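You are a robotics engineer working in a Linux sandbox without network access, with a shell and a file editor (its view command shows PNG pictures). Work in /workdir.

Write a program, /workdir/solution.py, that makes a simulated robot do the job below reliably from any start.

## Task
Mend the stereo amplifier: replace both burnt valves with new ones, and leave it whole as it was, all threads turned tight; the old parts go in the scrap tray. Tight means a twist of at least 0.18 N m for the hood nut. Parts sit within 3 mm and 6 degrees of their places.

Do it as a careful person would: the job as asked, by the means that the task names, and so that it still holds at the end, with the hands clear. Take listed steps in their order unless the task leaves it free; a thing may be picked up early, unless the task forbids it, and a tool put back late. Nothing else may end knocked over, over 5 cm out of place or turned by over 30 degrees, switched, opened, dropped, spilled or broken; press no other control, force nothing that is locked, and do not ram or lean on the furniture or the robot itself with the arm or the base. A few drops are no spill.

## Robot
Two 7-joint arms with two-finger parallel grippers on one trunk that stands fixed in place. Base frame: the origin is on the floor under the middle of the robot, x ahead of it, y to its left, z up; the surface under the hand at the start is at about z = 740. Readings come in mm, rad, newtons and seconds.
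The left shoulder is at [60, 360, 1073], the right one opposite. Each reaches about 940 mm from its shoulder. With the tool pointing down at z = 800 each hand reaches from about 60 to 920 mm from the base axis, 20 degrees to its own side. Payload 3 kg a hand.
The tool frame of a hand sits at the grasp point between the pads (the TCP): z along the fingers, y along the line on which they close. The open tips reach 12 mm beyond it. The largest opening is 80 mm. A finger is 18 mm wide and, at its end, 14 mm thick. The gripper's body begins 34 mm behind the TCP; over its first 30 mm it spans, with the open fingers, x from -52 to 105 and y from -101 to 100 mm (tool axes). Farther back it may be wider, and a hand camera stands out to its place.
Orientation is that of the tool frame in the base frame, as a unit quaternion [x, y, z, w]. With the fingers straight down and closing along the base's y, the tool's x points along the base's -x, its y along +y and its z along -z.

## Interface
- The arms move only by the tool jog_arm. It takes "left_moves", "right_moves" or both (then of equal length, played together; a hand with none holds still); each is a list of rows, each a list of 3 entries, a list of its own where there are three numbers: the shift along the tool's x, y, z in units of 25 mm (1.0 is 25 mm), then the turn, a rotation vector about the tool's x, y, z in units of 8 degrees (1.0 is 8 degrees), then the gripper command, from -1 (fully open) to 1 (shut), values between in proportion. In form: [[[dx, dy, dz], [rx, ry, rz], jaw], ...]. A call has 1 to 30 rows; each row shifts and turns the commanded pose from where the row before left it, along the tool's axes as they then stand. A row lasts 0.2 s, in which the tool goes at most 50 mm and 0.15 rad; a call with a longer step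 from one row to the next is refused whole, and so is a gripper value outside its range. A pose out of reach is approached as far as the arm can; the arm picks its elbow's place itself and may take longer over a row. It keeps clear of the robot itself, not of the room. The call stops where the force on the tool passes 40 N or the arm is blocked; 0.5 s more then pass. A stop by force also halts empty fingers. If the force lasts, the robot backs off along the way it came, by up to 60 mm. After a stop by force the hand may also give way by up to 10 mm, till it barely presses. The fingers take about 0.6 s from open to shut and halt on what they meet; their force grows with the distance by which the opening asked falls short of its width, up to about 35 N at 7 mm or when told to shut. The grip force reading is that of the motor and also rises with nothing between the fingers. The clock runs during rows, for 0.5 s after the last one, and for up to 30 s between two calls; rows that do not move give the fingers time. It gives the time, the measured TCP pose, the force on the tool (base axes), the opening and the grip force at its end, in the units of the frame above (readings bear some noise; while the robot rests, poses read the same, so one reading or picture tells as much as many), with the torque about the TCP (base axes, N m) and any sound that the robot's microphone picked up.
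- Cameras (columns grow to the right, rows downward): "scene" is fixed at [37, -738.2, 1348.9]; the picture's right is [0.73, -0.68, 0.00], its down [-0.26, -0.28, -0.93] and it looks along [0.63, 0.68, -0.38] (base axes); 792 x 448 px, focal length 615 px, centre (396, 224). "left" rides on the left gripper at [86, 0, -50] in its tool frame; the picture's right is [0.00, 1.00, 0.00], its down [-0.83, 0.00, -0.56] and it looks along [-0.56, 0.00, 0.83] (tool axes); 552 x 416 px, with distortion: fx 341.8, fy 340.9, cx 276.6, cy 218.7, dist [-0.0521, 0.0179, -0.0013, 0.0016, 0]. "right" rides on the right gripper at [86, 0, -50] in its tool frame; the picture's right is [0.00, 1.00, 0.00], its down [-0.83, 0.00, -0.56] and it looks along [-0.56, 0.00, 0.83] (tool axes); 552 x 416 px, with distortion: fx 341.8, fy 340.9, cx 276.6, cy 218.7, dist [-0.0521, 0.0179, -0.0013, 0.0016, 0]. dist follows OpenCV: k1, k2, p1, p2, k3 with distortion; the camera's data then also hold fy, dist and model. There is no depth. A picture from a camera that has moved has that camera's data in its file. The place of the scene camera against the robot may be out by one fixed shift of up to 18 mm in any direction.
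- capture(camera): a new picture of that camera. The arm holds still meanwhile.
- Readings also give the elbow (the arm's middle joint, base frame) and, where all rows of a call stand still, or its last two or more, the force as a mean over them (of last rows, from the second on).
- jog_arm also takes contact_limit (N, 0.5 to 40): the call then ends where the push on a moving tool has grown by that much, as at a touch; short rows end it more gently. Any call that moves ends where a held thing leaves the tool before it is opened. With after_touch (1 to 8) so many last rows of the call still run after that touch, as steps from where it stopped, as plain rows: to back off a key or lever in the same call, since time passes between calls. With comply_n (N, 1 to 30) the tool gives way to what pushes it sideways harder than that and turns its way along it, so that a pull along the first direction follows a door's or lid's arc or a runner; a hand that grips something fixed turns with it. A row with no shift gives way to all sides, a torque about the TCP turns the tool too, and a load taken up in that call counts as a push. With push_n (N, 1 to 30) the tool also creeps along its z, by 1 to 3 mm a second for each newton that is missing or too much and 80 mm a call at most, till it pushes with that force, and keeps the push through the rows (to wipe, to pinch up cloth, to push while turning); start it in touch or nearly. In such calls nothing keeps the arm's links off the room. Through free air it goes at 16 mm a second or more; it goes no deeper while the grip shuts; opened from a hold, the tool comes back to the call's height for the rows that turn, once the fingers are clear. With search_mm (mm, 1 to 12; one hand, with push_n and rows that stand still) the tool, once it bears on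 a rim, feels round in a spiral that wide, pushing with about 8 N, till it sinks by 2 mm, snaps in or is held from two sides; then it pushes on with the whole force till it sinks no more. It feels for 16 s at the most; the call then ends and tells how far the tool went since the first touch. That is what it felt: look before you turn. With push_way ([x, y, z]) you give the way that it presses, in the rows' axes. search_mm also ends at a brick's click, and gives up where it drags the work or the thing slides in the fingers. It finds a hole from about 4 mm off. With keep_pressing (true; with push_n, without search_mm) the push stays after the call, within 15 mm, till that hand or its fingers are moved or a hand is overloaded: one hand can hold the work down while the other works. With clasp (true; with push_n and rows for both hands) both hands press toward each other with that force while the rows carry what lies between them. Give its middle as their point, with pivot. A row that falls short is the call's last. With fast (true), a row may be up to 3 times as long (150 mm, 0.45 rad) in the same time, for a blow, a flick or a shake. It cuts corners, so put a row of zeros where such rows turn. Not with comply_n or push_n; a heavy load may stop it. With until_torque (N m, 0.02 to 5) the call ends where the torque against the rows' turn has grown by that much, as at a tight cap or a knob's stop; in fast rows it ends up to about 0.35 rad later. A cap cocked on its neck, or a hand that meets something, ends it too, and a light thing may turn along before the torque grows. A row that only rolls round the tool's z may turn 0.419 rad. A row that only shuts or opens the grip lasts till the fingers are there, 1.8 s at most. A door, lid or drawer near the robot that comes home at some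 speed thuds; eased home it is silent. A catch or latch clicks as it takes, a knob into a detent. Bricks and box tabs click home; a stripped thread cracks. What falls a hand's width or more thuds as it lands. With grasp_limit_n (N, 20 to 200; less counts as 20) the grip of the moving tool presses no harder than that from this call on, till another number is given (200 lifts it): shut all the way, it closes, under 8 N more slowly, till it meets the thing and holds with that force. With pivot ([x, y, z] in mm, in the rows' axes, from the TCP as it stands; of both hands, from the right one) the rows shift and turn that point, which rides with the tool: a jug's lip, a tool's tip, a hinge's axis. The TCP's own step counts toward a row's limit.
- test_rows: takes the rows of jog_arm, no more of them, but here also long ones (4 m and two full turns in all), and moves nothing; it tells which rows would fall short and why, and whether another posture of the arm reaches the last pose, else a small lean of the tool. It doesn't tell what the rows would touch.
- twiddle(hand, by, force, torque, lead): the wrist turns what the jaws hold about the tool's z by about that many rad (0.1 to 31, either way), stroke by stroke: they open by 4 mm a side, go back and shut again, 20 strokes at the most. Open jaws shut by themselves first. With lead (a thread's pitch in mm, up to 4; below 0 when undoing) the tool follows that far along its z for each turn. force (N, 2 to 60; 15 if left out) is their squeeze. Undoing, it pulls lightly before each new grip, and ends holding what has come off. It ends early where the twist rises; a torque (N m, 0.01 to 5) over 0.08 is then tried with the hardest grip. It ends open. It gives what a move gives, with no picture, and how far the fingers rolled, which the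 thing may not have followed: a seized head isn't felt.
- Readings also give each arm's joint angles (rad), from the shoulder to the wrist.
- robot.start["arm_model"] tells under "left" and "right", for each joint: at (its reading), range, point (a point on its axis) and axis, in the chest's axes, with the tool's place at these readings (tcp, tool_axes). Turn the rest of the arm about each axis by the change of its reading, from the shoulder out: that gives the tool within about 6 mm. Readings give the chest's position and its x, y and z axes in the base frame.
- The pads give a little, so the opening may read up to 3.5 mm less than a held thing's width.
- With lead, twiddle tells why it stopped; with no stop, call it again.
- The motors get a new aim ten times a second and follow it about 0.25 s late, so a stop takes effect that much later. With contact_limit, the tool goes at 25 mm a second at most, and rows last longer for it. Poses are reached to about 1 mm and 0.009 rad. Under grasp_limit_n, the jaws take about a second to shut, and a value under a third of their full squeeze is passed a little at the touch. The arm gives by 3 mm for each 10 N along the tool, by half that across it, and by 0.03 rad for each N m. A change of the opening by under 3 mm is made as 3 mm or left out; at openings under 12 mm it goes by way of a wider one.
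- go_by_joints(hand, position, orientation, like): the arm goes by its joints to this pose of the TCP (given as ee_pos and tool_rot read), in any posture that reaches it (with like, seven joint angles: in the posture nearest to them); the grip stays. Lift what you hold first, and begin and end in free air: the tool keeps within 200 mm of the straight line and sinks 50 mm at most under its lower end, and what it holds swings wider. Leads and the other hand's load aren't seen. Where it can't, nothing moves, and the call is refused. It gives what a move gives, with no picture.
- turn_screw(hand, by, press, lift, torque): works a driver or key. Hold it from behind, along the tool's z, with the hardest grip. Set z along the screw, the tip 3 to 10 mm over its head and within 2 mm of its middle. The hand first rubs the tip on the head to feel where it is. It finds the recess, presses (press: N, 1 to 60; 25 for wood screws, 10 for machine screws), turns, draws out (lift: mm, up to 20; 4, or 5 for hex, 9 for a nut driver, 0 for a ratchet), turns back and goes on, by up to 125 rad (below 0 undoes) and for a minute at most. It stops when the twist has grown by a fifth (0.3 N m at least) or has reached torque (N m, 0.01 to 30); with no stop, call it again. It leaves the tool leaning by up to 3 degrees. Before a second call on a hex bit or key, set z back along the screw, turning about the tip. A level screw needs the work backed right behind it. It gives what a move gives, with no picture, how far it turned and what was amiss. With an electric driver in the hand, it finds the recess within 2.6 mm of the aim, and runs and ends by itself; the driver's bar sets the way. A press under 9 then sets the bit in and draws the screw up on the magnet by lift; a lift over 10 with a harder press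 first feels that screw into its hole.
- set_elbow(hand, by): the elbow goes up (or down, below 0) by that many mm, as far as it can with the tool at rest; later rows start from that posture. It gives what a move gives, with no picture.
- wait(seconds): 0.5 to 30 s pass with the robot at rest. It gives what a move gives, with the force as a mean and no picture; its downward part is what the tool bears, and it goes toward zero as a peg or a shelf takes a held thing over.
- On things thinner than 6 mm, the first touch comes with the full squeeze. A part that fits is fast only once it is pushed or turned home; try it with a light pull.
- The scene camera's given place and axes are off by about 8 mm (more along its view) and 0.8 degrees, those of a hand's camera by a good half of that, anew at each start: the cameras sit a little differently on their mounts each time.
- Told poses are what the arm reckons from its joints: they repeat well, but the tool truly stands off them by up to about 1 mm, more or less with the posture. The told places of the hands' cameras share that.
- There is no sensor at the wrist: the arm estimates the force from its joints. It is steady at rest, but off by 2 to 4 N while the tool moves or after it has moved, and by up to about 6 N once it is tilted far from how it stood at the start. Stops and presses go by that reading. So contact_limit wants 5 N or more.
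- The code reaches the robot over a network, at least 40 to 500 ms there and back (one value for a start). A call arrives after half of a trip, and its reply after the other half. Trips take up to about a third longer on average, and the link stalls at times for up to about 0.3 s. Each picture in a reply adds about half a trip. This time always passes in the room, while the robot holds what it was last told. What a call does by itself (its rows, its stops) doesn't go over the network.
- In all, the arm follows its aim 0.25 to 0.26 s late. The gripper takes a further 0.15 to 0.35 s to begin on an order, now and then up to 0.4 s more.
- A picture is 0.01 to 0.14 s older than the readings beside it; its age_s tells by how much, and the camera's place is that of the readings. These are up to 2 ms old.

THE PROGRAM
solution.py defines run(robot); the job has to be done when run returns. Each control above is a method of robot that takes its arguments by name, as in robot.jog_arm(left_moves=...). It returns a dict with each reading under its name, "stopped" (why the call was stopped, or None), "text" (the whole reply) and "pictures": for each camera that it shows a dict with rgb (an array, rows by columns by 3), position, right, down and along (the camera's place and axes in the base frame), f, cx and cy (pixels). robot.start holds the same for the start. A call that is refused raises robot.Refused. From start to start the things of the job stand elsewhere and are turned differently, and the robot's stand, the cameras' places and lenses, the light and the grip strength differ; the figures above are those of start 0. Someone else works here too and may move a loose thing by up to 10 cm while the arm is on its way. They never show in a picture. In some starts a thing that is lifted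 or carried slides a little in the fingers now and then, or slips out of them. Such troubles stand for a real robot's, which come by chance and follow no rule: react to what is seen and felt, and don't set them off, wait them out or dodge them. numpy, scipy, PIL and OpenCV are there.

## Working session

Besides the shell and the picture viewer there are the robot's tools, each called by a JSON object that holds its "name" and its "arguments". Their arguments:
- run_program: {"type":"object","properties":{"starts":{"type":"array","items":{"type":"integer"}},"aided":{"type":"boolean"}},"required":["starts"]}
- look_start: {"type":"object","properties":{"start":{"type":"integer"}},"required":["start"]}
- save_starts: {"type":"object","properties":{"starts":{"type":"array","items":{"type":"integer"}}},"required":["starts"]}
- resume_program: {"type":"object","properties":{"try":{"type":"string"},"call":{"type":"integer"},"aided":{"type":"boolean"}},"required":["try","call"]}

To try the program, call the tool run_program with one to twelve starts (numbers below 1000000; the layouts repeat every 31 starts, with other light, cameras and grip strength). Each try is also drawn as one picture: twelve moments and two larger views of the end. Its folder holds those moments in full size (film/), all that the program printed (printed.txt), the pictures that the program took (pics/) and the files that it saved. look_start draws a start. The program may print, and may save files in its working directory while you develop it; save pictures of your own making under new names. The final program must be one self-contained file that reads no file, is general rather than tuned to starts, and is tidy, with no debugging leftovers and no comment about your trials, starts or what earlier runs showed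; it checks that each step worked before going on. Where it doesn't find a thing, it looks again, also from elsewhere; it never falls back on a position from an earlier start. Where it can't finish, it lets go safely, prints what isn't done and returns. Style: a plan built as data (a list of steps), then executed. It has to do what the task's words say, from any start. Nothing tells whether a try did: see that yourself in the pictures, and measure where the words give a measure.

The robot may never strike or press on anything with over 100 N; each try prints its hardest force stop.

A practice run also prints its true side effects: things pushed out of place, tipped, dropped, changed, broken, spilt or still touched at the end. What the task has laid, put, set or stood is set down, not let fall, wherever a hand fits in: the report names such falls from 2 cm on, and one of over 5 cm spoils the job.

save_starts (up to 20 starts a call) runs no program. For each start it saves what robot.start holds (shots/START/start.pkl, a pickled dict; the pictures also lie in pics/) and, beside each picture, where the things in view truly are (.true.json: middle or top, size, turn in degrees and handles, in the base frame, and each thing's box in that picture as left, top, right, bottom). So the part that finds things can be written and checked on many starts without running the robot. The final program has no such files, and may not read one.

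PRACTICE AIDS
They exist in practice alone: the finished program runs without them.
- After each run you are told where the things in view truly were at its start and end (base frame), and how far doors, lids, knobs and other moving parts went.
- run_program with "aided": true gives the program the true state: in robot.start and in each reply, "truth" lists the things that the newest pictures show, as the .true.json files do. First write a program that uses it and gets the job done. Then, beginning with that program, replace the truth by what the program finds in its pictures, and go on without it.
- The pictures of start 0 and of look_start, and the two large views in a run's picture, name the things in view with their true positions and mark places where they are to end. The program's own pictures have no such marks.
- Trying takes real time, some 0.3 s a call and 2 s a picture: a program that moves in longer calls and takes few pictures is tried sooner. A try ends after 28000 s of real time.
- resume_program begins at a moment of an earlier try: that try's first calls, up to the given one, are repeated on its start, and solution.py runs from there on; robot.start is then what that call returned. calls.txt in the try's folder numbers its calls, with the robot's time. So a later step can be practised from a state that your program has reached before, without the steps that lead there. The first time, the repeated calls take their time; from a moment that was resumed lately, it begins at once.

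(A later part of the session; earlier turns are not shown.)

```bash
cd /workdir; wc -l parts/*.py dev/*.py; cat dev/mk.sh; cat parts/10_geom.py parts/20_shapes.py
```

```text
   138 parts/10_geom.py
   115 parts/20_shapes.py
    75 parts/25_kinds.py
   235 parts/30_vision.py
   117 parts/40_hand.py
   169 parts/45_plan.py
   226 parts/50_job.py
   320 parts/60_steps.py
    58 dev/base.py
     6 dev/cat.py
    57 dev/collect.py
    19 dev/e1.py
    11 dev/e10.py
    19 dev/e2.py
    43 dev/e3.py
    30 dev/e4.py
    29 dev/e5.py
    28 dev/e6.py
    13 dev/e7.py
    24 dev/e8.py
    17 dev/e9.py
     4 dev/ed.py
    78 dev/fit0.py
    29 dev/h.py
    72 dev/lib.py
    16 dev/mont.py
    34 dev/mot.py
    14 dev/p1.py
    12 dev/p2.py
    16 dev/p3.py
    50 dev/p4.py
    33 dev/p5.py
     3 dev/q1.py
    15 dev/t1.py
    15 dev/t10.py
    18 dev/t11.py
    11 dev/t12.py
    11 dev/t2.py
    13 dev/t3.py
     5 dev/t4.py
    16 dev/t5.py
    27 dev/t6.py
     9 dev/t7.py
    16 dev/t8.py
     5 dev/t9.py
    33 dev/tl.py
    16 dev/u1.py
    16 dev/u2.py
   137 dev/wrap.py
  2473 total
#!/bin/sh
cd /workdir
if [ "$1" = final ]; then cat parts/*.py > solution.py; else cat parts/*.py dev/wrap.py > solution.py; fi
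if [ -f "$1" ]; then python -c "import pickle;print('_RESUME =',pickle.load(open('$1','rb')))" >> solution.py; fi
if [ -n "$2" ]; then cat "$2" >> solution.py; fi
python -c "exec(open('solution.py').read().replace(\"open('log.txt', 'w')\",'None'))" && wc -l solution.py
from collections import namedtuple
from functools import cache, cached_property
from itertools import islice, product

import cv2
import numpy as np
from scipy.spatial.transform import Rotation


# ---------------------------------------------------------------- geometry

X, Y, Z = np.eye(3)
DOWN = np.diag([-1.0, 1.0, -1.0])          # fingers down, closing along y


def vec(*values):
    return np.array(values, float)


def unit(v):
    return v / np.linalg.norm(v, axis=-1, keepdims=True)


def turn(axis, degrees):
    return Rotation.from_rotvec(np.radians(degrees) * np.asarray(axis, float)).as_matrix()


def swing(a, b):
    """Rotation vector of the shortest turn from direction a to direction b."""
    axis = np.cross(a, b)
    size = np.linalg.norm(axis)
    return axis / size * np.arctan2(size, np.dot(a, b)) if size > 1e-9 else np.zeros(3)


class Pose:
    """A place p (mm) and axes R (columns)."""

    def __init__(self, p=(0, 0, 0), R=np.eye(3)):
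        self.p, self.R = np.array(p, float), np.array(R, float)

    def __matmul__(self, other):
        return Pose(self.p + self.R @ other.p, self.R @ other.R)

    def __call__(self, points):
        return np.asarray(points, float) @ self.R.T + self.p

    def inverse(self):
        R = np.linalg.inv(self.R)
        return Pose(-R @ self.p, R)

    def shifted(self, by):
        return Pose(self.p + by, self.R)

    def nudged(self, six):
        """Shifted (mm) and turned (degrees) along its own axes."""
        return self @ Pose(six[:3], cv2.Rodrigues(np.radians(six[3:6]))[0])

    @property
    def yaw(self):
        return np.degrees(np.arctan2(self.R[1, 0], self.R[0, 0]))

    @property
    def axis(self):
        return self.R[:, 2]


def apart(a, b):
    """How far two poses differ, in mm and in degrees."""
    return np.linalg.norm(a.p - b.p), np.degrees(Rotation.from_matrix(a.R.T @ b.R).magnitude())


def swung(pose, p, axis):
    """The pose brought to p, with its z swung the shortest way onto the axis."""
    return Pose(p, cv2.Rodrigues(swing(pose.axis, axis))[0] @ pose.R)


def roll_between(a, b):
    """The roll about the tool's z (rad) that is left when a's z has been swung onto b's."""
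    rest = swung(a, a.p, b.axis).R.T @ b.R
    return np.arctan2(rest[1, 0], rest[0, 0])


def sweep(a, b, step, roll=None, turn_step=0.14):
    """Poses on the straight way from a to b, b included; roll picks the way round."""
    tip = swing(a.axis, b.axis)
    roll = roll_between(a, b) if roll is None else roll
    count = max(1, int(np.ceil(max(np.linalg.norm(b.p - a.p) / step,
                                   np.hypot(np.linalg.norm(tip), roll) / turn_step))))
    return [Pose(a.p + t * (b.p - a.p), cv2.Rodrigues(t * tip)[0] @ a.R @ cv2.Rodrigues(t * roll * Z)[0])
            for t in np.arange(1, count + 1) / count]


class Chain:
    """Kinematics of one arm, for many poses at a time."""

    REST = vec(0, 0.2, 0, 1.9, 0, 1.1, 0)

    def __init__(self, model, chest):
        self.at, self.limits = np.array(model["at"]), np.array(model["range"])
        self.points, self.axes = chest(model["point"]), unit(np.array(model["axis"]) @ chest.R.T)
        self.tool = chest @ Pose(model["tcp"], Rotation.from_matrix(np.array(model["tool_axes"]).T).as_matrix())
        self.shoulder = self.points[0]
        self.neutral, self.play = self.limits[6].mean(), np.ptp(self.limits[6]) / 2       # of the last joint
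        self.sense = np.sign(self.axes[6] @ self.tool.axis)      # of the last joint, per roll of the tool
        self.cross = [np.cross(np.eye(3), a) for a in self.axes]

    def forward(self, q):
        R, t = np.tile(np.eye(3), (len(q), 1, 1)), np.zeros((len(q), 3))
        points, axes = [], []
        for point, axis, K, a in zip(self.points, self.axes, self.cross, (q - self.at).T):
            points.append(R @ point + t)
            axes.append(R @ axis)
            R = R @ (np.eye(3) + np.sin(a)[:, None, None] * K + (1 - np.cos(a))[:, None, None] * (K @ K))
            t = points[-1] - R @ point
        return R @ self.tool.p + t, R @ self.tool.R, np.stack(points, 1), np.stack(axes, 1)

    def solve(self, poses):
        """Joint angles, reachability with room to spare, and joint places for each pose."""
        p, R = np.array([a.p for a in poses]), np.array([a.R for a in poses])
        rest = np.tile(self.REST, (len(p), 1))
        way = p - 200 * R[:, :, 2] - self.shoulder
        rest[:, 0] = 0.6 * np.arctan2(way[:, 1], way[:, 0]) * self.axes[0, 2]
        q = rest.copy()
        for i in range(30):
            here, axes_here, points, axes = self.forward(q)
            roll = np.arctan2(np.sum(axes_here[:, :, 1] * R[:, :, 0], 1), np.sum(axes_here[:, :, 0] * R[:, :, 0], 1))
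            error = np.hstack([(p - here) / 400, np.cross(axes_here[:, :, 2], R[:, :, 2])])
            J = np.concatenate([np.cross(axes, here[:, None] - points) / 400, axes], 2)[:, :6]
            J[:, :, 3:] -= np.sum(J[:, :, 3:] * axes_here[:, None, :, 2], 2, keepdims=True) * axes_here[:, None, :, 2]
            pull = (rest - q)[:, :6] * vec(0.3, 0, 0.3, 0, 0.1, 0) * (i < 24)
            error_left = error - np.einsum("nij,ni->nj", J, pull)
            push = np.linalg.solve(J.transpose(0, 2, 1) @ J + 2e-3 * np.eye(6), error_left[..., None])
            q[:, :6] = np.clip(q[:, :6] + np.clip((J @ push)[..., 0] + pull, -0.35, 0.35),
                               self.limits[:6, 0] + 0.08, self.limits[:6, 1] - 0.08)
            q[:, 3] = np.maximum(q[:, 3], 0.68)
            q[:, 6] += self.sense * roll
        q[:, 6] = (q[:, 6] - self.neutral + np.pi) % (2 * np.pi) - np.pi + self.neutral
        return q, np.linalg.norm(error, axis=1) < 0.004, points


# ---------------------------------------------------------------- shapes
# A kind of thing has solids (for clearance and for what hides what), edges and colour patches.

def block(x0, x1, y0, y1, z0, z1, corner=0):
    return [(x0 + x1) / 2, (y0 + y1) / 2, (z0 + z1) / 2, abs(x1 - x0) / 2, abs(y1 - y0) / 2, abs(z1 - z0) / 2, corner]


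def rod(r, z0, z1, x=0, y=0):
    return block(x - r, x + r, y - r, y + r, z0, z1, r)


def skin(solid, spacing):
    """Points on the surface of a solid."""
    middle, half, corner = solid[:3], solid[3:6], solid[6]
    ticks = [np.linspace(-h, h, int(np.ceil(2 * h / spacing)) + 1) for h in half]
    points = np.stack(np.meshgrid(*ticks), -1).reshape(-1, 3)
    points = points[(abs(points) > half - 1e-6).any(1)]
    out = np.sign(points[:, :2]) * np.maximum(abs(points[:, :2]) - half[:2] + corner, 0)
    size = np.linalg.norm(out, axis=1, keepdims=True) + 1e-9
    points[:, :2] -= out * np.maximum(1 - corner / size, 0)
    return points + middle


def marks(points, tangents, face, other, radius=0):
    """Edge marks: place, direction, the normals of the two faces that meet there, and a flank's radius."""
    return np.hstack([np.broadcast_to(a, points.shape) for a in (points, tangents, face, other)]
                     + [np.full((len(points), 1), radius)])


def line(a, b, spacing):
    a, b = vec(*a), vec(*b)
    count = max(1, round(np.linalg.norm(b - a) / spacing))
    return a + (np.arange(count)[:, None] + 0.5) / count * (b - a)


def circle(r, z, count, x=0, y=0, arc=360):
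    angles = np.radians(((np.arange(count) + 0.5) / count - 0.5) * arc)
    return np.c_[x + r * np.cos(angles), y + r * np.sin(angles), np.full(count, z)]


def area(x0, x1, y0, y1, z, spacing):
    return np.vstack([line(p, (p[0], y1, z), spacing) for p in line((x0, y0, z), (x1, y0, z), spacing)])


def ridge(a, b, face, other=None, spacing=5):
    return marks(line(a, b, spacing), unit(vec(*b) - a), face, face if other is None else other)


def frame(x0, x1, y0, y1, z, spacing, inset=2, face=Z):
    """The four sides of a level rectangle."""
    return ([ridge((x, y0 + inset, z), (x, y1 - inset, z), face, side, spacing) for x, side in ((x0, -X), (x1, X))]
            + [ridge((x0 + inset, y, z), (x1 - inset, y, z), face, side, spacing) for y, side in ((y0, -Y), (y1, Y))])


def ring(r, z, face=Z, x=0, y=0, hole=False, count=20):
    out = circle(1, 0, count)
    return marks(circle(r, z, count, x, y), np.cross(Z, out), face, face if hole else out)


def flanks(r, z0, z1, spacing=3):
    """The outline of a turned thing, whose x is taken toward the camera."""
    return [marks(line((0, s * r, z0), (0, s * r, z1), spacing), Z, X, X, r) for s in (1, -1)]


class Kind:
    def __init__(self, name, solids, edges=(), patches=(), turned=False):
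        self.name, self.solids, self.turned = name, np.array(solids, float), turned
        self.edges, self.patches = np.vstack(edges) if edges else None, patches
        self.anchor = patches[0][2].mean(0) * (Z if turned else 1) if patches else np.zeros(3)
        self.low = (self.solids[:, :3] - self.solids[:, 3:6]).min(0)
        self.high = (self.solids[:, :3] + self.solids[:, 3:6]).max(0)

    @cached_property
    def skin(self):
        return np.vstack([skin(s, 4.7 if s[3:6].max() < 13 else 11) for s in self.solids])

    def distance(self, points):
        corner = self.solids[:, 6]
        q = abs(points[:, None] - self.solids[:, :3]) - self.solids[:, 3:6]
        x, y, z = q[..., 0] + corner, q[..., 1] + corner, q[..., 2]
        flat = np.hypot(np.maximum(x, 0), np.maximum(y, 0)) + np.minimum(np.maximum(x, y), 0) - corner
        return (np.hypot(np.maximum(flat, 0), np.maximum(z, 0)) + np.minimum(np.maximum(flat, z), 0)).min(1)


class Thing:
    def __init__(self, kind, pose=None):
        self.kind, self.pose, self.known = kind, pose, pose is not None

    def off(self, goal):
        """How far it is from the goal, in mm and in degrees."""
        return apart(self.pose, swung(self.pose, goal.p, goal.axis) if self.kind.turned else goal)


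def gap(points, things, most=30.0):
    """Distance of each point from the nearest of the things, up to the most that matters."""
    gaps = np.full(points.shape[:-1], most)
    for thing in things:
        local = (points - thing.pose.p) @ thing.pose.R
        near = ((local > thing.kind.low - most) & (local < thing.kind.high + most)).all(-1)
        gaps[near] = np.minimum(gaps[near], thing.kind.distance(local[near]))
    return gaps


def placed(points, poses):
    """The points as each of the poses carries them."""
    return np.array([a.p for a in poses])[:, None] + points @ np.array([a.R.T for a in poses])


def tops(points, things):
    """The highest surface over or just under each of the points."""
    columns = points[:, None] + np.arange(140, -13, -2)[:, None] * Z
    inside = gap(columns, things, 2.0) < 1
    return columns[np.arange(len(points)), inside.argmax(1)][inside.any(1)]
```

```bash
cd /workdir; cat parts/25_kinds.py parts/30_vision.py
```

```text
@cache
def gripper(opening):
    half = opening / 2
    fingers = [block(-9, 9, s * (half + y0), s * (half + y1), z0, z1) for s in (1, -1)
               for y0, y1, z0, z1 in ((0, 14, -8, 12), (5, 20, -15, -8), (9, 26, -34, -15))]
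    body = [block(-21, 21, -101, 101, -48, -34, 8), block(-30, 30, -101, 101, -108, -48, 20),
            block(-52, -28, -16, 16, -80, -47), block(73, 108, -14, 14, -86, -50), block(30, 73, -6, 6, -99, -72),
            rod(46, -165, -108), block(-30, 30, 0, 88, -145, -108, 25)]
    edges = [ridge((xa, s * (half + ya), za), (xb, s * (half + yb), zb), X, spacing=1.2) for s in (1, -1)
             for (xa, ya, za), (xb, yb, zb) in (((9, 9.3, -5), (9, 9.3, 8)), ((9, 14.2, -4), (9, 14.2, 8)),
                                                ((6.1, 3, 11.8), (6.1, 12, 11.8)), ((7, 7.9, -6.1), (-6, 7.9, -6.1)),
                                                ((-9, 1, -5.4), (-9, 7, -5.4)))]
    return Kind("gripper", fingers + body, edges)


def valve(name, *patches):
    out = circle(1, 0, 3, arc=100) @ turn(Y, 90).T
    tip = marks(3.7 * out - 40.3 * Z, np.cross(X, out), X, X)
    edges = (flanks(16, -29, -11) + flanks(3.85, -40, -31) + flanks(14.3, -7, 29, 6)
             + [ring(15.9, -30, -Z), ring(15.6, -10, Z), tip])
    return Kind(name, [rod(4, -44, -30), rod(16, -30, -10), rod(14, -10, 38), rod(9, 38, 44)], edges,
                [*patches, ("dark", 0.25, line((2, 0, -43), (2, 0, -35), 3), None)], turned=True)


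def front(r, *heights):
    """Points on the side of a turned thing that faces the camera."""
    return np.vstack([circle(r, z, 4, arc=130) for z in heights])


def beside(r, z0, z1):
    return np.vstack([line((0, s * r, z0), (0, s * r, z1), 6) for s in (1, -1)])


NEW = valve("new valve", ("cream", 1, front(16, -26, -20, -14), X),
            ("cream", -0.6, np.vstack([beside(21, -28, -12), front(14, 0)]), None))
BURNT = valve("burnt valve", ("soot", 1, front(14, -4, 6, 16, 26), X), ("soot", -0.6, beside(20, -6, 30), None),
              ("brown", 0.6, front(16, -25, -15), X), ("pale", 0.4, circle(6, 41, 5), None))
NUT = Kind("nut", [rod(13.4, -8, 8)],
           flanks(13.15, -7, 7) + [ring(r, s * 8, s * Z, hole=r < 5) for r in (13.15, 3.2) for s in (1, -1)],
           [("brass", 1, np.vstack([circle(8, 8, 8), circle(8, -8, 8), circle(13, 0, 4, arc=120)]), None),
            ("brass", -0.7, circle(21, 0, 2), None)], turned=True)
HOOD = Kind("hood", [block(-22, 22, -66, 66, -3, 0), block(-22, -19, -66, 66, -21, 0), block(19, 22, -66, 66, -21, 0)],
            frame(-22, 22, -66, 66, 0, 4) + [ring(r, 0, y=y, hole=True) for r, y in ((14.15, -42), (3.5, 0), (14.15, 42))]
            + [ridge((s * 22, -64, -21), (s * 22, 64, -21), s * X, -Z, 6) for s in (1, -1)],
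            [("steel", 1, np.vstack([area(-20, 20, y, y + 8, 0, 8) for y in (-65, -25, 17, 57)]), None)])
AMP = Kind("amplifier",
           [block(-50, 120, -130, 130, 0, 48), block(-64, -50, -90, 2, 12, 36), rod(5.5, 48, 122), rod(3, 122, 138),
            rod(18, 48, 56, y=-42), rod(18, 48, 56, y=42), rod(15, 48, 101, 87, -4),
            block(72, 98, 38, 112, 48, 111), block(57, 113, 45, 105, 48, 104),
            block(72, 98, -105, -46, 48, 99), block(59, 111, -98, -52, 48, 92)],
           frame(-50.2, 119.5, -129.3, 129.3, 47.7, 8, 8) + frame(72, 98, 38.5, 112, 111.3, 8)
           + frame(72, 98, -104.7, -46, 98.7, 8)
           + [ring(r, 56, y=y, hole=r < 5) for r in (18, 4.35) for y in (-42, 42)]
           + [ring(13, 100.3, x=87, y=-4), ring(5.5, 122, count=10)],
           [("green", 1, np.vstack([area(-48, -25, -125, 125, 48, 22)] + [area(-25, 55, s * 75, s * 125, 48, 22) for s in (1, -1)]
                                   + [area(25, 55, -75, 75, 48, 22)]), Z),
            ("green", -1, np.vstack(frame(-70, 140, -150, 150, 35, 30))[:, :3], None),
            ("green", -0.5, np.vstack([area(66, 104, 45, 105, 100, 15), area(66, 104, -100, -50, 90, 15)]), None),
            ("green", -0.3, area(-20, 20, -64, 64, 125, 15), None)])
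TRAY = Kind("tray", [block(-60, 60, -75, 75, 0, 4)] + [block(s * 57, s * 60, -75, 75, 0, 35) for s in (1, -1)]
            + [block(-60, 60, s * 72, s * 75, 0, 35) for s in (1, -1)], frame(-57, 57, -72, 72, 35.2, 6, 10),
            [("red", 1, area(-60, 60, -75, 75, 25, 20), Z), ("red", -1, np.vstack(frame(-72, 72, -87, 87, 20, 20))[:, :3], None)])
HOLDER = Kind("holder", [block(-24, 24, -50, 50, 0, 20)],
              frame(-24, 24, -50, 50, 20, 5) + [ring(4.3, 20, y=y, hole=True, count=10) for y in (-28, 28)],
              [("wood", 1, area(-24, 24, -50, 50, 20, 14), Z),
               ("wood", -1, np.vstack(frame(-34, 34, -60, 60, 12, 15))[:, :3], None)])
BENCH = Kind("bench", [block(-150, 150, -400, 400, -8, 0), block(-207, 595, -480, 530, -60, -8)],
             frame(-150, 150, -400, 400, 0, 15),
             [("grey", 1, np.vstack(frame(-135, 135, -385, 385, 0, 40))[:, :3], Z),
              ("wood", 1, np.vstack(frame(-168, 168, -418, 418, -8, 40))[:, :3], Z)])
SIDE_WALL = Kind("wall", [block(-75, 650, 515, 600, -8, 1200)])             # these two in the bench's frame
BACK = Kind("back of the bench", [block(370, 650, -480, 530, -8, 330)])
IDLE_ARM = Kind("idle arm", [block(-120, 120, -120, 120, -420, 20, 60)])


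# ---------------------------------------------------------------- seeing

CAMERA = Pose((86.3, 0, -50.45), turn(Y, -34.25) @ turn(Z, 90))     # a hand's camera in the tool's frame

GREY = vec(0.09, -0.05, 4.82)                 # the mat's usual colour: log red/green, log blue/green, log green
COLOURS = {"grey": ((-0.04, -0.05, -0.7), (0.05, 0.04, 0.4)), "green": ((-0.5, -0.22, -1.5), (-0.08, -0.03, 0.5)),
           "red": ((0.45, -0.25, -2.0), (2.0, 0.05, 0.5)), "wood": ((0.1, -0.5, -0.6), (0.33, -0.27, 0.8)),
           "brass": ((-0.15, -1.3, -1.5), (0.55, -0.53, 1.0)), "cream": ((-0.06, -0.26, -0.3), (0.11, -0.12, 1.0)),
           "brown": ((0.27, -0.27, -2.0), (0.62, -0.07, -0.3)), "dark": ((-0.06, -0.25, -3.0), (0.15, 0.08, -0.3)),
           "soot": ((0.05, -0.23, -3.0), (0.4, -0.04, -0.7)), "pale": ((-0.08, -0.1, -0.4), (0.2, 0.04, 1.0)),
           "steel": ((-0.1, -0.14, -1.2), (0.12, 0.05, 1.0))}


class View:
    """One picture, undistorted, with the place of its camera."""

    def __init__(self, picture, mount=Pose(), opening=None, slack=np.zeros(3)):
        self.told = Pose(picture["position"], np.transpose([picture["right"], picture["down"], picture["along"]]))
        self.mount, self.slack, self.maps = mount, slack, {}
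        self.focal = vec(picture["f"], picture.get("fy", picture["f"]))
        self.centre = vec(picture["cx"], picture["cy"])
        matrix = np.array([[self.focal[0], 0, self.centre[0]], [0, self.focal[1], self.centre[1]], [0, 0, 1]])
        rgb = cv2.undistort(np.float32(picture["rgb"]), matrix, np.array(picture.get("dist", np.zeros(5))))
        self.image = np.log(rgb + 20)
        self.size = vec(*rgb.shape[1::-1])
        self.fingers = None if opening is None else gripper(round(opening, 1))

    @property
    def camera(self):
        return (self.told @ self.mount).shifted(self.slack)

    @property
    def tool(self):
        return (self.told @ CAMERA.inverse()).shifted(self.slack)

    def project(self, points):
        """Pixels of the points, whether they lie in the picture, and the points in the camera's frame."""
        local = self.camera.inverse()(points)
        pixels = local[..., :2] / np.maximum(local[..., 2:], 1) * self.focal + self.centre
        return pixels, (local[..., 2] > 20) & ((pixels > 4) & (pixels < self.size - 5)).all(-1), local

    def across(self, local, tangents):
        """Unit normals, in the picture, of edges through these points of the camera's frame."""
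        normal = np.cross(local, tangents @ self.camera.R)[..., :2]
        return normal / (np.linalg.norm(normal, axis=-1, keepdims=True) + 1e-9)

    def colours(self):
        r, g, b = cv2.split(cv2.GaussianBlur(self.image, None, 1.0))
        return cv2.merge([r - g, b - g, g])

    def layer(self, what, blur):
        """A map of how well each pixel matches a colour or, for None, of the edges' doubled direction."""
        if (what, blur) not in self.maps:
            if what:
                low, high = np.float32(COLOURS[what] + GREY)
                colours = self.colours()
                off = (colours - np.clip(colours, low, high)) / np.float32((0.025, 0.03, 0.12))
                values = np.exp(-0.5 * np.sum(off ** 2, 2))
            else:
                dy, dx = np.gradient(cv2.GaussianBlur(self.image, None, 0.5 + 0.3 * blur), axis=(0, 1))
                xx, yy, xy = np.sum(dx * dx, 2), np.sum(dy * dy, 2), np.sum(dx * dy, 2)
                values = cv2.merge([xx - yy, 2 * xy]) / (xx + yy + (0.09 / (1 + blur)) ** 2)[..., None]
            self.maps[what, blur] = cv2.GaussianBlur(values, None, 0.7 * blur)
        return self.maps[what, blur]

    def read(self, what, blur, pixels):
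        column, row = np.moveaxis(np.clip(pixels + 0.5, 0, self.size - 1).astype(int), -1, 0)
        return self.layer(what, blur)[row, column]

    def hidden(self, points, things):
        """Which of the points lie behind one of the things, or behind the fingers."""
        things = things + [Thing(self.fingers, self.tool)] if self.fingers else things
        way = self.camera.p - points
        length = np.linalg.norm(way, axis=1, keepdims=True)
        steps = np.minimum(np.r_[2.5:90:2.4, 90:220:7], length - 50)[..., None]
        return (gap(points[:, None] + steps * (way / length)[:, None], things, 1.0) < -0.3).any(1)

    def steps(self, pixels, normals, reach):
        """Where the picture changes along each normal: offsets in pixels, and strengths from 0 to 1."""
        offsets = np.arange(-reach - 1.5, reach + 1.6, 0.5)
        spots = pixels[:, None] + offsets[:, None] * normals[:, None]
        profile = sum(cv2.remap(self.image, np.float32(spots + k * normals[:, None, ::-1] * (1, -1)), None,
                                cv2.INTER_LINEAR, borderMode=cv2.BORDER_REPLICATE) for k in (-1, 0, 1)) / 3
        slope = np.linalg.norm(profile[:, 4:] - profile[:, :-4], axis=2)
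        before, here, after = slope[:, :-2], slope[:, 1:-1], slope[:, 2:]
        fraction = 0.5 * (before - after) / np.minimum(before - 2 * here + after, -1e-6)
        peak = (here > before) & (here >= after)
        return offsets[3:-3] + 0.5 * fraction * peak, peak * here ** 3 / (here ** 3 + 0.16 ** 3)


def facing(p, R, camera):
    """Axes of turned things, rolled about their z till their x points toward the camera."""
    z = R[..., 2]
    y = unit(np.cross(z, camera - p) + 1e-9)
    return np.stack([np.cross(y, z), y, z], -1)


def outline(thing, view, others):
    """The thing's edge marks that the view can show: places and directions."""
    edges, pose, camera = thing.kind.edges, thing.pose, view.camera.p
    if thing.kind.turned:
        pose = Pose(pose.p, facing(pose.p, pose.R, camera))
    eye, points = pose.inverse()(camera), edges[:, :3].copy()
    if thing.kind.turned:
        lean = np.minimum(edges[:, 12] / eye[0], 1)
        points += np.c_[edges[:, 12] * lean, points[:, 1] * (np.sqrt(1 - lean ** 2) - 1), 0 * lean]
    sight = unit(eye - points)
    seen = np.maximum(np.sum(sight * edges[:, 6:9], 1), np.sum(sight * edges[:, 9:12], 1)) > 0.1
    points, tangents = pose(points), edges[:, 3:6] @ pose.R.T
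    seen &= view.project(points)[1]
    if others is not None:
        seen[seen] = ~view.hidden(points[seen], others)
    return points[seen], tangents[seen]


def fit(views, groups, others=(), reach=8, mount=None, slack=0.01):
    """Moves groups of things till their edges lie on those of the pictures.

    A group is its things, a frame, and how far it may shift (mm) and turn (degrees) in that frame.
    With mount, the camera's seat on the hand is fitted too; slack is how far each view's place may be out.
    Gives for each group the share of its marks that found an edge, and their number."""
    spread = np.concatenate([s for _, _, s in groups] + [np.zeros(6) if mount is None else mount]
                            + [np.full(3 * len(views), slack)]) + 1e-4
    total, seat = np.zeros(len(spread)), 6 * len(groups)
    everything = list(others) + [t for things, _, _ in groups for t in things]
    frames = [pose for _, pose, _ in groups]
    for width in np.r_[np.geomspace(reach, 2, 5), 2]:
        rows, offsets, strengths, owners = [], [], [], []
        for v, view in enumerate(views):
            parts = [(g, outline(t, view, everything)) for g, group in enumerate(groups) for t in group[0]]
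            if mount is not None:
                parts.append((-1, outline(Thing(view.fingers, view.tool), view, None)))
            for g, (points, tangents) in (part for part in parts if len(part[1][0])):
                pixels, _, local = view.project(points)
                normals = view.across(local, tangents)
                flat = normals * view.focal / local[:, 2:]
                pull = np.c_[flat, -np.sum(flat * local[:, :2], 1) / local[:, 2]] @ view.camera.R.T
                J = np.zeros((len(points), len(spread)))
                bodies = [(seat, view.camera, -1)] + ([(6 * g, frames[g], 1)] if g >= 0 else [])
                for column, pose, sign in bodies:
                    J[:, column:column + 6] = sign * np.c_[pull @ pose.R, np.radians(np.cross(points - pose.p, pull) @ pose.R)]
                J[:, seat + 6 + 3 * v:seat + 9 + 3 * v] = -pull * (g >= 0)
                offset, strength = view.steps(pixels, normals, np.ceil(1.5 * width))
                rows.append(J), offsets.append(offset), strengths.append(strength), owners.append(np.full(len(J), g))
        if not rows:
            return [(0.0, 0)] * len(groups)
        J, offsets, strengths, owners = (np.concatenate(a) for a in (rows, offsets, strengths, owners))
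        change = np.zeros(len(spread))
        for blur in width * vec(0.6, 0.5, 0.4, 0.35):
            likely = strengths * np.exp(-0.5 * ((offsets - (J @ change)[:, None]) / blur) ** 2)
            weight = likely.sum(1) / (likely.sum(1) + 0.25) / (0.4 + 0.4 * blur) ** 2
            target = (likely * offsets).sum(1) / (likely.sum(1) + 1e-9)
            change = np.linalg.solve(J.T @ (weight[:, None] * J) + np.diag(spread ** -2.0),
                                     J.T @ (weight * target) - total / spread ** 2)
        total += change
        for g, (things, _, _) in enumerate(groups):
            shift = frames[g].nudged(change[6 * g:]) @ frames[g].inverse()
            frames[g] = shift @ frames[g]
            for thing in things:
                thing.pose = shift @ thing.pose
        for v, view in enumerate(views):
            view.mount, view.slack = view.mount.nudged(change[seat:]), view.slack + change[seat + 6 + 3 * v:][:3]
    support = (strengths * (abs(offsets - (J @ change)[:, None]) < 1.2)).max(1)
    return [(support[owners == g].sum() / max(np.sum(owners == g), 1), np.sum(owners == g))
            for g in list(range(len(groups))) + [-1] * (mount is not None)]


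def rate(kind, p, R, views, blur, most=70):
    """For many poses of a kind: how well its edges, and how well its colours, agree with the pictures."""
    edges = kind.edges[::len(kind.edges) // most + 1]
    sums = np.zeros((1 + len(kind.patches), 2, len(p)))
    for view in views:
        axes = facing(p, R, view.camera.p) if kind.turned else R
        eye, across = np.einsum("nij,ni->nj", axes, view.camera.p - p), axes.transpose(0, 2, 1)
        pixels, seen, local = view.project(p[:, None] + edges[:, :3] @ across)
        seen &= np.maximum(*(eye @ n.T - np.sum(n * edges[:, :3], 1) for n in (edges[:, 6:9], edges[:, 9:12]))) > 0
        x, y = np.moveaxis(view.across(local, edges[:, 3:6] @ across), -1, 0)
        grain = view.read(None, blur, pixels)
        sums[0] += np.sum(seen * (grain[..., 0] * (x * x - y * y) + grain[..., 1] * 2 * x * y), 1), seen.sum(1)
        for total, (colour, _, points, normal) in zip(sums[1:], kind.patches):
            pixels, seen, _ = view.project(p[:, None] + points @ across)
            if normal is not None:
                seen &= eye @ normal[:, None] > points @ normal
            total += np.sum(seen * view.read(colour, blur, pixels), 1), seen.sum(1)
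    fewest = 0.5 * vec(len(edges), *(len(patch[2]) for patch in kind.patches))
    means = sums[:, 0] / np.maximum(sums[:, 1], fewest[:, None])
    weights = vec(*(patch[1] for patch in kind.patches))
    return means[0], weights @ means[1:] / max(np.maximum(weights, 0).sum(), 1)


def hone(kind, views, p, R, jitter, axes=np.eye(3), count=1):
    """Breeds the best of the given poses, shaken along the axes by less and less; gives the winners."""
    chance = np.random.default_rng(0)
    ends = np.array([kind.low, kind.high]) * (Z if kind.turned else 1)
    cell = np.ptp(kind.edges[:, :3], axis=0).max() / 6
    for blur, keep, scale in ((4, 120, 1.0), (3, 50, 0.7), (2, 24, 0.4), (1.5, 12, 0.2), (1, count, 0)):
        score = np.concatenate([sum(rate(kind, p[i:i + 3000], R[i:i + 3000], views, blur))
                                for i in range(0, len(p), 3000)])
        spans = (p[:, None] + ends @ R.transpose(0, 2, 1)).reshape(-1, 6)
        best = []
        while len(best) < keep and score.max() > -9:
            best.append(score.argmax())
            score[np.linalg.norm(spans - spans[best[-1]], axis=1) < cell * (1.3 - scale * 0.6)] = -9
        if not scale:
            return [Pose(p[i], R[i]) for i in best]
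        brood = 3000 // len(best)
        p, R = np.repeat(p[best], brood, 0), np.repeat(R[best], brood, 0)
        noise = chance.normal(size=(len(p), 6)) * jitter * scale * (np.arange(len(p)) % brood > 0)[:, None]
        twist = Rotation.from_rotvec(np.radians(noise[:, 3:] @ axes.T)).as_matrix()
        p, R = p + noise[:, :3] @ axes.T + (R - twist @ R) @ kind.anchor, twist @ R


def search(kind, views, spots, attitudes, jitter, count=1):
    """The likeliest poses of a kind whose first colour patch lies at one of the spots, best first."""
    looks = [(view.read(kind.patches[0][0], 3, pixels), seen)
             for view in views for pixels, seen, _ in [view.project(spots)]]
    match = sum(value * seen for value, seen in looks) / np.maximum(sum(seen for _, seen in looks), 1)
    spots = np.random.default_rng(0).permutation(spots[match > 0.25])[:60000 // len(attitudes)]
    if not len(spots):
        return []
    R = np.tile(attitudes, (len(spots), 1, 1))
    return hone(kind, views, np.repeat(spots, len(attitudes), 0) - R @ kind.anchor, R, jitter, count=count)


def seat(views):
    """A first guess of how the camera sits on its hand, from where the fingers show."""
    best = np.zeros(3)
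    for step, count, blur in ((2.0, 8, 4), (0.7, 4, 2)):
        shifts = best + step * np.mgrid[(slice(-count, count + 1),) * 3].reshape(3, -1).T
        score = sum(rate(v.fingers, v.tool.p - shifts @ v.told.R.T, np.tile(v.tool.R, (len(shifts), 1, 1)), [v], blur)[0]
                    for v in views)
        best = shifts[score.argmax()]
    return Pose(best)
```

```bash
cd /workdir; cat parts/40_hand.py parts/45_plan.py
```

```text
# ---------------------------------------------------------------- hands

PITCH = 1.0                                   # mm, of the hood nut's thread


class Trouble(Exception):
    """A step went otherwise than meant."""


class Hand:
    def __init__(self, robot, name):
        self.robot, self.name, start = robot, name, robot.start
        self.chain = Chain(start["arm_model"][name], Pose(start["chest position"], np.transpose(start["chest axes"])))
        self.berth = Pose((330, 480 * np.sign(self.chain.shoulder[1]), 1230), DOWN)
        self.bias = np.zeros(3)                  # makes this arm's readings agree with the other's
        self.load = self.hold = None             # the held thing, and the grasp that holds it
        self.note(start)
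        self.aim, self.opening, self.parked, self.calibrated = self.pose, 80, False, False
        self.mount = seat([View(start["pictures"][name], opening=self.width)])

    def note(self, reply):
        """Takes in the readings of a reply; gives the reason why its call was stopped."""
        self.reply, stopped = reply, reply.get("stopped") or ""
        self.pose = Pose(self.bias + reply[self.name + "_ee_pos"],
                         Rotation.from_quat(reply[self.name + "_tool_rot"]).as_matrix())
        self.width, self.joints = reply[self.name + "_width"], np.array(reply[self.name + "_joint angles"])
        if self.load:
            self.load.pose = self.pose @ self.hold.tool.inverse()
            if "left the tool" in stopped or self.width < self.hold.width - 8:
                thing, self.load, self.aim = self.load, None, self.pose
                thing.known = False
                raise Trouble(f"the {thing.kind.name} slipped out of the fingers")
        return stopped

    def rows(self, poses):
        steps = [a.inverse() @ b for a, b in zip([self.aim] + poses, poses)]
        return {self.name + "_moves": [[list(s.p / 25), list(np.degrees(Rotation.from_matrix(s.R).as_rotvec()) / 8),
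                                        float(1 - self.opening / 40)] for s in steps]}

    def follow(self, poses, **options):
        """Jogs through the poses; gives the reason if the arm was stopped or fell short."""
        self.parked = False
        for part in (poses[n:n + 30] for n in range(0, len(poses), 30)):
            stopped = self.note(self.robot.jog_arm(**self.rows(part), **options))
            shift, twist = apart(part[-1], self.pose)
            self.aim = self.pose if stopped or shift > 1.5 or twist > 0.8 else part[-1]
            if stopped or "push_n" not in options and (shift > 8 or twist > 4):
                return stopped or "the arm fell short"
        return ""

    def reaches(self, poses):
        """Asks the robot whether its arm would follow these poses."""
        few = poses[::-1][::len(poses) // 30 + 1][::-1]
        return "every row is in reach" in self.robot.test_rows(**self.rows(few))["text"]

    def move(self, goal, step, **options):
        return self.follow(sweep(self.aim, goal, step), **options)

    def grip(self, opening):
        self.opening = opening
        self.follow([self.aim])

    def let_go(self, opening):
        self.load = None
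        self.grip(opening)

    def press(self, force, search):
        """Presses straight down, feeling round for the hole."""
        self.follow([self.aim] * 5, push_n=force, search_mm=search, push_way=list(-self.aim.R[2]))
        self.aim = self.pose

    def twiddle(self, nut, by, **options):
        """Turns the nut down its thread (up, below 0) and notes how far it went; gives the reason for a stop."""
        self.load = None
        stopped = self.note(self.robot.twiddle(hand=self.name, by=by, force=25, lead=PITCH * np.sign(by), **options))
        self.aim, self.opening = self.pose, 0 if self.width < 30 else min(self.width, 80)
        nut.pose = nut.pose.shifted(-self.reply.get("fingers rolled", 0) / (2 * np.pi) * PITCH * Z)
        return stopped

    def look(self):
        self.follow([self.aim] * 3)
        picture = self.robot.capture(camera=self.name)["pictures"][self.name]
        return View(picture, self.mount, self.width, self.bias)

    def postures(self, poses, things, margin):
        """Joint angles for each pose, and whether the arm gets there with its links that far from the things."""
        q, reached, joints = self.chain.solve(poses)
        flange, wrist, elbow = joints[:, 6] - 107 * np.array([a.axis for a in poses]), joints[:, 5], joints[:, 3]
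        links = np.stack([flange] + [wrist + t * (elbow - wrist) for t in (0, 0.25, 0.5, 1)], 1)
        return q, reached & (gap(links, things, margin + 1.0).min(1) > margin)

    def ease(self, poses, things):
        """For each pose, the cost of the arm's posture there; infinite if out of reach or too near the things."""
        q, fine = self.postures(poses, things, 75)
        wound = abs(q[:, 6] - self.chain.neutral) / self.chain.play
        cost = (4 * np.maximum(0.45 - q[:, 5], 0) * (0.5 + abs(q[:, 4])) + 3 * np.maximum(1.0 - q[:, 3], 0)
                + 0.3 * q[:, 4] ** 2 + 0.1 * wound ** 2 + 9 * np.maximum(wound - 0.75, 0))
        return np.where(fine & (wound < 0.9), cost, np.inf)

    def route(self, stops, things):
        """Straight legs through the stops, each rolled the way round that the last joint allows; or None."""
        poses, wound = [], self.joints[6] - self.chain.neutral
        for a, b in (leg for leg in zip(stops, stops[1:]) if max(apart(*leg)) > 0.01 or len(stops) == 2):
            short = roll_between(a, b)
            for roll in (short, short - np.sign(short) * 2 * np.pi):
                leg = sweep(a, b, 30, roll)
                q, fine = self.postures([a] + leg, things, 68)
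                q[:, 6] = np.unwrap(np.r_[wound, q[:, 6] - self.chain.neutral])[1:]
                if (fine[1:].all() and abs(np.diff(q, axis=0)).max() < 0.6
                        and abs(q[:, 6]).max() < max(0.95 * self.chain.play, abs(q[0, 6]) + 0.1)):
                    break
            else:
                return None
            poses, wound = poses + leg + [b], q[-1, 6]
        return poses


# ---------------------------------------------------------------- planning grips

Grasp = namedtuple("Grasp", "tool width cost")             # tool: its pose in the thing's frame
Stance = namedtuple("Stance", "cost goal grasp tool")      # the thing's pose, and the tool's that holds it there
Plan = namedtuple("Plan", "cost hand pick place")
USUAL, FIRM, MAKESHIFT = range(3)                          # ranks of grasps
MAT_HEIGHT = 748
STAND_OFF = 55                                             # mm from which a hand comes in along its fingers


def clearance(poses, things, opening, load=None, most=6.0):
    """For each pose, the least gap between the things and the gripper with its load (given in the tool's frame)."""
    points = gripper(round(opening)).skin
    if load:
        points = np.vstack([points, load.pose(load.kind.skin)])
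    margin = 3.0 * (points[:, 2] < -34.5)                  # the body's points lie farther apart than the fingers'
    gaps = (gap(placed(points[::17], poses), things, most + 3) - margin[::17]).min(1)
    free = np.flatnonzero(gaps > -3)
    for part in (free[n:n + 100] for n in range(0, len(free), 100)):
        gaps[part] = (gap(placed(points, [poses[i] for i in part]), things, most + 3) - margin).min(1)
    return gaps


def detours(start, goal, centre):
    """Lists of stops from start to goal: straight, then ever higher, drawn in toward the centre, and upright."""
    yield [start, goal]
    for upright, inward, height in product((False, True), (0, 0.5, 1), (120, 170, 220, 280, 340)):
        up, over = (a.shifted(max(MAT_HEIGHT + height - a.p[2], 0) * (Z + inward * unit((centre - a.p) * (1, 1, 0))))
                    for a in (start, goal))
        yield [start, up, *[swung(a, a.p, -Z) for a in (up, over) if upright], over, goal]


@cache
def grasps(kind, worst):
    """The ways to hold a kind of thing. A lean above zero puts the camera on the side of its foot."""
    if kind is HOOD:
        ways = [(side, lean, (0, y, -7), 0, 44, abs(y) / 15 + abs(lean) / 20, y == lean == 0, abs(y) < 30)
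                for side in (90, -90) for lean in (-40, -20, 0, 20, 40) for y in (-48, -24, 0, 24, 48)]
    elif kind is NUT:
        ways = [(0, lean, (0, 0, 0), back, 26, (lean != 0) + abs(back - 7.5) / 3, lean == 0 and back == 7.5, False)
                for lean in (-135, -90, -45, -20, 0, 20, 45, 90, 135) for back in (4, 7.5, 11)]
    else:
        ways = [(0, lean, (0, 0, z), back, width, cost + back ** 2 / 45,
                 (lean, z, back) == (45, 14, 7), -20 < lean < 70 and z > 0 and back < 8)
                for lean in (-120, -105, -90, -75, -60, -15, 0, 15, 30, 45, 55, 65, 75, 90, 105, 120, 135)
                for z, width, cost in ((-20, 32, 0.3), (6, 28, 0), (14, 28, 0.15), (22, 28, 0.5), (30, 28, 1.2))
                for back in (0, 4, 7, 10, 13, 16, 18)]
    found = [Grasp(Pose(p, turn(Z, side) @ turn(Y, -lean) @ DOWN) @ Pose((0, 0, -back)), width, cost)
             for side, lean, p, back, width, cost, usual, firm in ways if (usual, usual or firm, True)[worst]]
    return [g for g in found if clearance([g.tool], [Thing(kind, Pose())], g.width + 3)[0] > 0.8]


def sift(hand, poses, things):
    """The cost of the arm's posture at each pose; infinite where the gripper plainly runs into something."""
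    costs = np.where(gap(placed(gripper(30).skin[::11], poses), things, 1.0).min(1) > 0, 0, np.inf)
    free = np.flatnonzero(costs == 0)
    if len(free):
        costs[free] = hand.ease([poses[i] for i in free], things)
    return costs


def crowding(hand, poses, widths, things):
    """The cost of coming in to each pose along the fingers and of leaving it straight up; infinite if blocked."""
    costs = np.zeros(len(poses))
    for back, up in ((0, 0), (20, 0), (STAND_OFF, 0), (0, STAND_OFF)):
        for width in set(widths[np.isfinite(costs)]):
            free = np.flatnonzero(np.isfinite(costs) & (widths == width))
            moved = [poses[i].shifted(up * Z - back * poses[i].axis) for i in free]
            gaps = clearance(moved, things, width + 5)
            costs[free] += np.where(gaps > 0.3, 0.2 * np.maximum(4 - gaps, 0) ** 2 * (back + up == 0), np.inf)
            if back + up == STAND_OFF:
                costs[free] += 0.2 * hand.ease(moved, things)
    return costs


def stances(hand, kind, goals, ways, things, limit=25):
    """Yields, cheapest first, how the hand can hold a thing at the goals (pose, cost), once per goal and grasp."""
    if not goals or not ways:
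        return
    p, R = np.array([a.p for a, _ in goals]), np.array([a.R for a, _ in goals])
    if kind.turned:
        R = facing(p, R, p + vec(1, 0, 1000))
    R = R[:, None] @ np.array([turn(Z, a) for a in np.arange(0, 360, 7.5 if kind.turned else 360)])
    _, side, ahead = np.einsum("isk,jkl->lisj", R[:, :, 2], np.array([g.tool.R for g in ways]))
    goal, spin, way = np.nonzero((ahead < -0.2) & (abs(side) < 0.5))
    costs = (vec(*(cost for _, cost in goals))[goal] + vec(*(g.cost for g in ways))[way]
             + (4 * abs(side) + 1.5 * (1 + ahead) ** 2)[goal, spin, way])
    widths, stage = vec(*(g.width for g in ways))[way], np.zeros(len(costs), int)
    while len(costs) and costs.min() < limit:
        first = costs.argmin()
        batch = np.flatnonzero((stage == stage[first]) & (costs < limit))
        batch = batch[np.argsort(costs[batch], kind="stable")][:(1000, 60, 1)[stage[first]]]
        poses = [Pose(p[goal[k]], R[goal[k], spin[k]]) @ ways[way[k]].tool for k in batch]
        if stage[first] == 2:
            yield Stance(costs[first], goals[goal[first]][0], ways[way[first]], poses[0])
            costs[(goal == goal[first]) & (way == way[first])] = np.inf
        else:
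            costs[batch] += crowding(hand, poses, widths[batch], things) if stage[first] else sift(hand, poses, things)
            stage[batch] += 1


def plan_move(hand, thing, goals, ways, things, limit=25):
    """The cheapest way for the hand to take the thing and bring it to one of the goals; or None."""
    picks = {s.grasp.tool: s for s in islice(stances(hand, thing.kind, [(thing.pose, 0)], ways, things, limit), 40)}
    ways = [s.grasp._replace(cost=s.cost) for s in picks.values()]
    for place in stances(hand, thing.kind, goals, ways, things, limit):
        return Plan(place.cost, hand, picks[place.grasp.tool], place)
    return None


def plan_halts(hand, kind, halts, goals, things):
    """Those halts (pose, cost) from which the usual grip brings a thing on to a goal, with the whole cost of that."""
    ways = [s.grasp._replace(cost=s.cost) for s in islice(stances(hand, kind, goals, grasps(kind, USUAL), things), 2)]
    return [(s.goal, s.cost) for s in islice(stances(hand, kind, halts, ways, things), 40)]


def at_rest(thing, floors):
    """The pose of a valve that lies flat on one of the floors, or of a nut that stands there, if it is near that."""
    level = unit(thing.pose.axis * (1, 1, 0) + 1e-9)
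    axis, height = (Z, 8) if thing.kind is NUT else (unit(level - 0.035 * Z), 15.5)
    poses = [swung(thing.pose, vec(*thing.pose.p[:2], floor + height), axis) for floor in floors]
    return next((a for a in poses if thing.off(a)[0] < 2.8 and thing.off(a)[1] < 7), None)


def borne(thing, things):
    """Whether the things bear it as it stands, without its being sunk in them."""
    points = thing.pose(thing.kind.skin)
    gaps = gap(points, things, 5.0)
    feet = (points - thing.pose.p)[gaps < 3.5]
    return len(feet) > 0 and (feet @ circle(1, 0, 8).T).max(0).min() > -8 and np.mean(gaps < -4) < 0.1


def free_places(thing, bench, things, lying):
    """Poses (with costs) in which the thing may rest on the mat, the roomy and the near ones cheapest."""
    kind, height = thing.kind, -thing.kind.low[0 if lying else 2]
    spots = bench.pose(area(-128, 128, -376, 376, height, 16))
    if lying:
        attitudes = [turn(Z, a) @ turn(Y, 92) for a in range(0, 360, 20)]
    else:
        attitudes = [turn(Z, bench.pose.yaw + a) for a in range(0, 360, 360 if kind.turned else 45)]
    poses = [Pose(p, R) for p in spots for R in attitudes]
    points = placed(kind.skin[::len(kind.skin) // 25], poses)
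    room = gap(points, [t for t in things if t is not bench], 60.0).min(1)
    room = np.minimum(room, 10 + (BENCH.high - abs(bench.pose.inverse()(points)))[..., :2].min((1, 2)))
    costs = (60 - room) ** 2 / 800 + vec(*(np.linalg.norm((a.p - thing.pose.p)[:2]) for a in poses)) / 400
    for valve in (t for t in things if t.kind is NEW and not lying):       # leave room for handling the valves
        costs += vec(*(max(1 - np.linalg.norm(a.p - valve.pose.p) / 300, 0) for a in poses))
    return [(poses[i], costs[i]) for i in np.flatnonzero(room > 17)]


def toppled(pose, tilt):
    """A lying valve raised about its spigot's tip, till its axis is that many degrees from upright."""
    tip = pose((0, 0, NEW.low[2])) - 12 * Z * min((92 - tilt) / 20, 1)
    axis = unit(pose.axis * (1, 1, 0)) * np.sin(np.radians(tilt)) + Z * np.cos(np.radians(tilt))
    return swung(pose, tip - axis * NEW.low[2], axis)


def tray_places(tray, things):
    """Poses (with costs) in which to let go of a valve in the tray: flat if the hand fits in, and to one side."""
    poses = [tray.pose @ Pose((x, y, 20), turn(Z, a) @ turn(Y, 92))
             for x in range(-36, 37, 12) for y in range(-48, 49, 12) for a in range(0, 360, 90)]
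    walls = gap(placed(BURNT.skin, [a.shifted(12 * Z) for a in poses]), [tray], 8.0).min(1)
    others = gap(placed(BURNT.skin, poses), [t for t in things if t.kind is BURNT], 20.0).min(1)
    aside = vec(*(np.linalg.norm(np.cross(a.p - tray.pose.p, a.axis)[2]) for a in poses))
    costs = np.where(others > 2, (20 - others) / 20, 4 - others / 4) + (8 - walls) / 8 + (48 - aside) / 40
    return [(toppled(poses[i], tilt), costs[i] + (92 - tilt) / 15)
            for i in np.flatnonzero(walls > 5) for tilt in (92, 78, 64, 50)]
```

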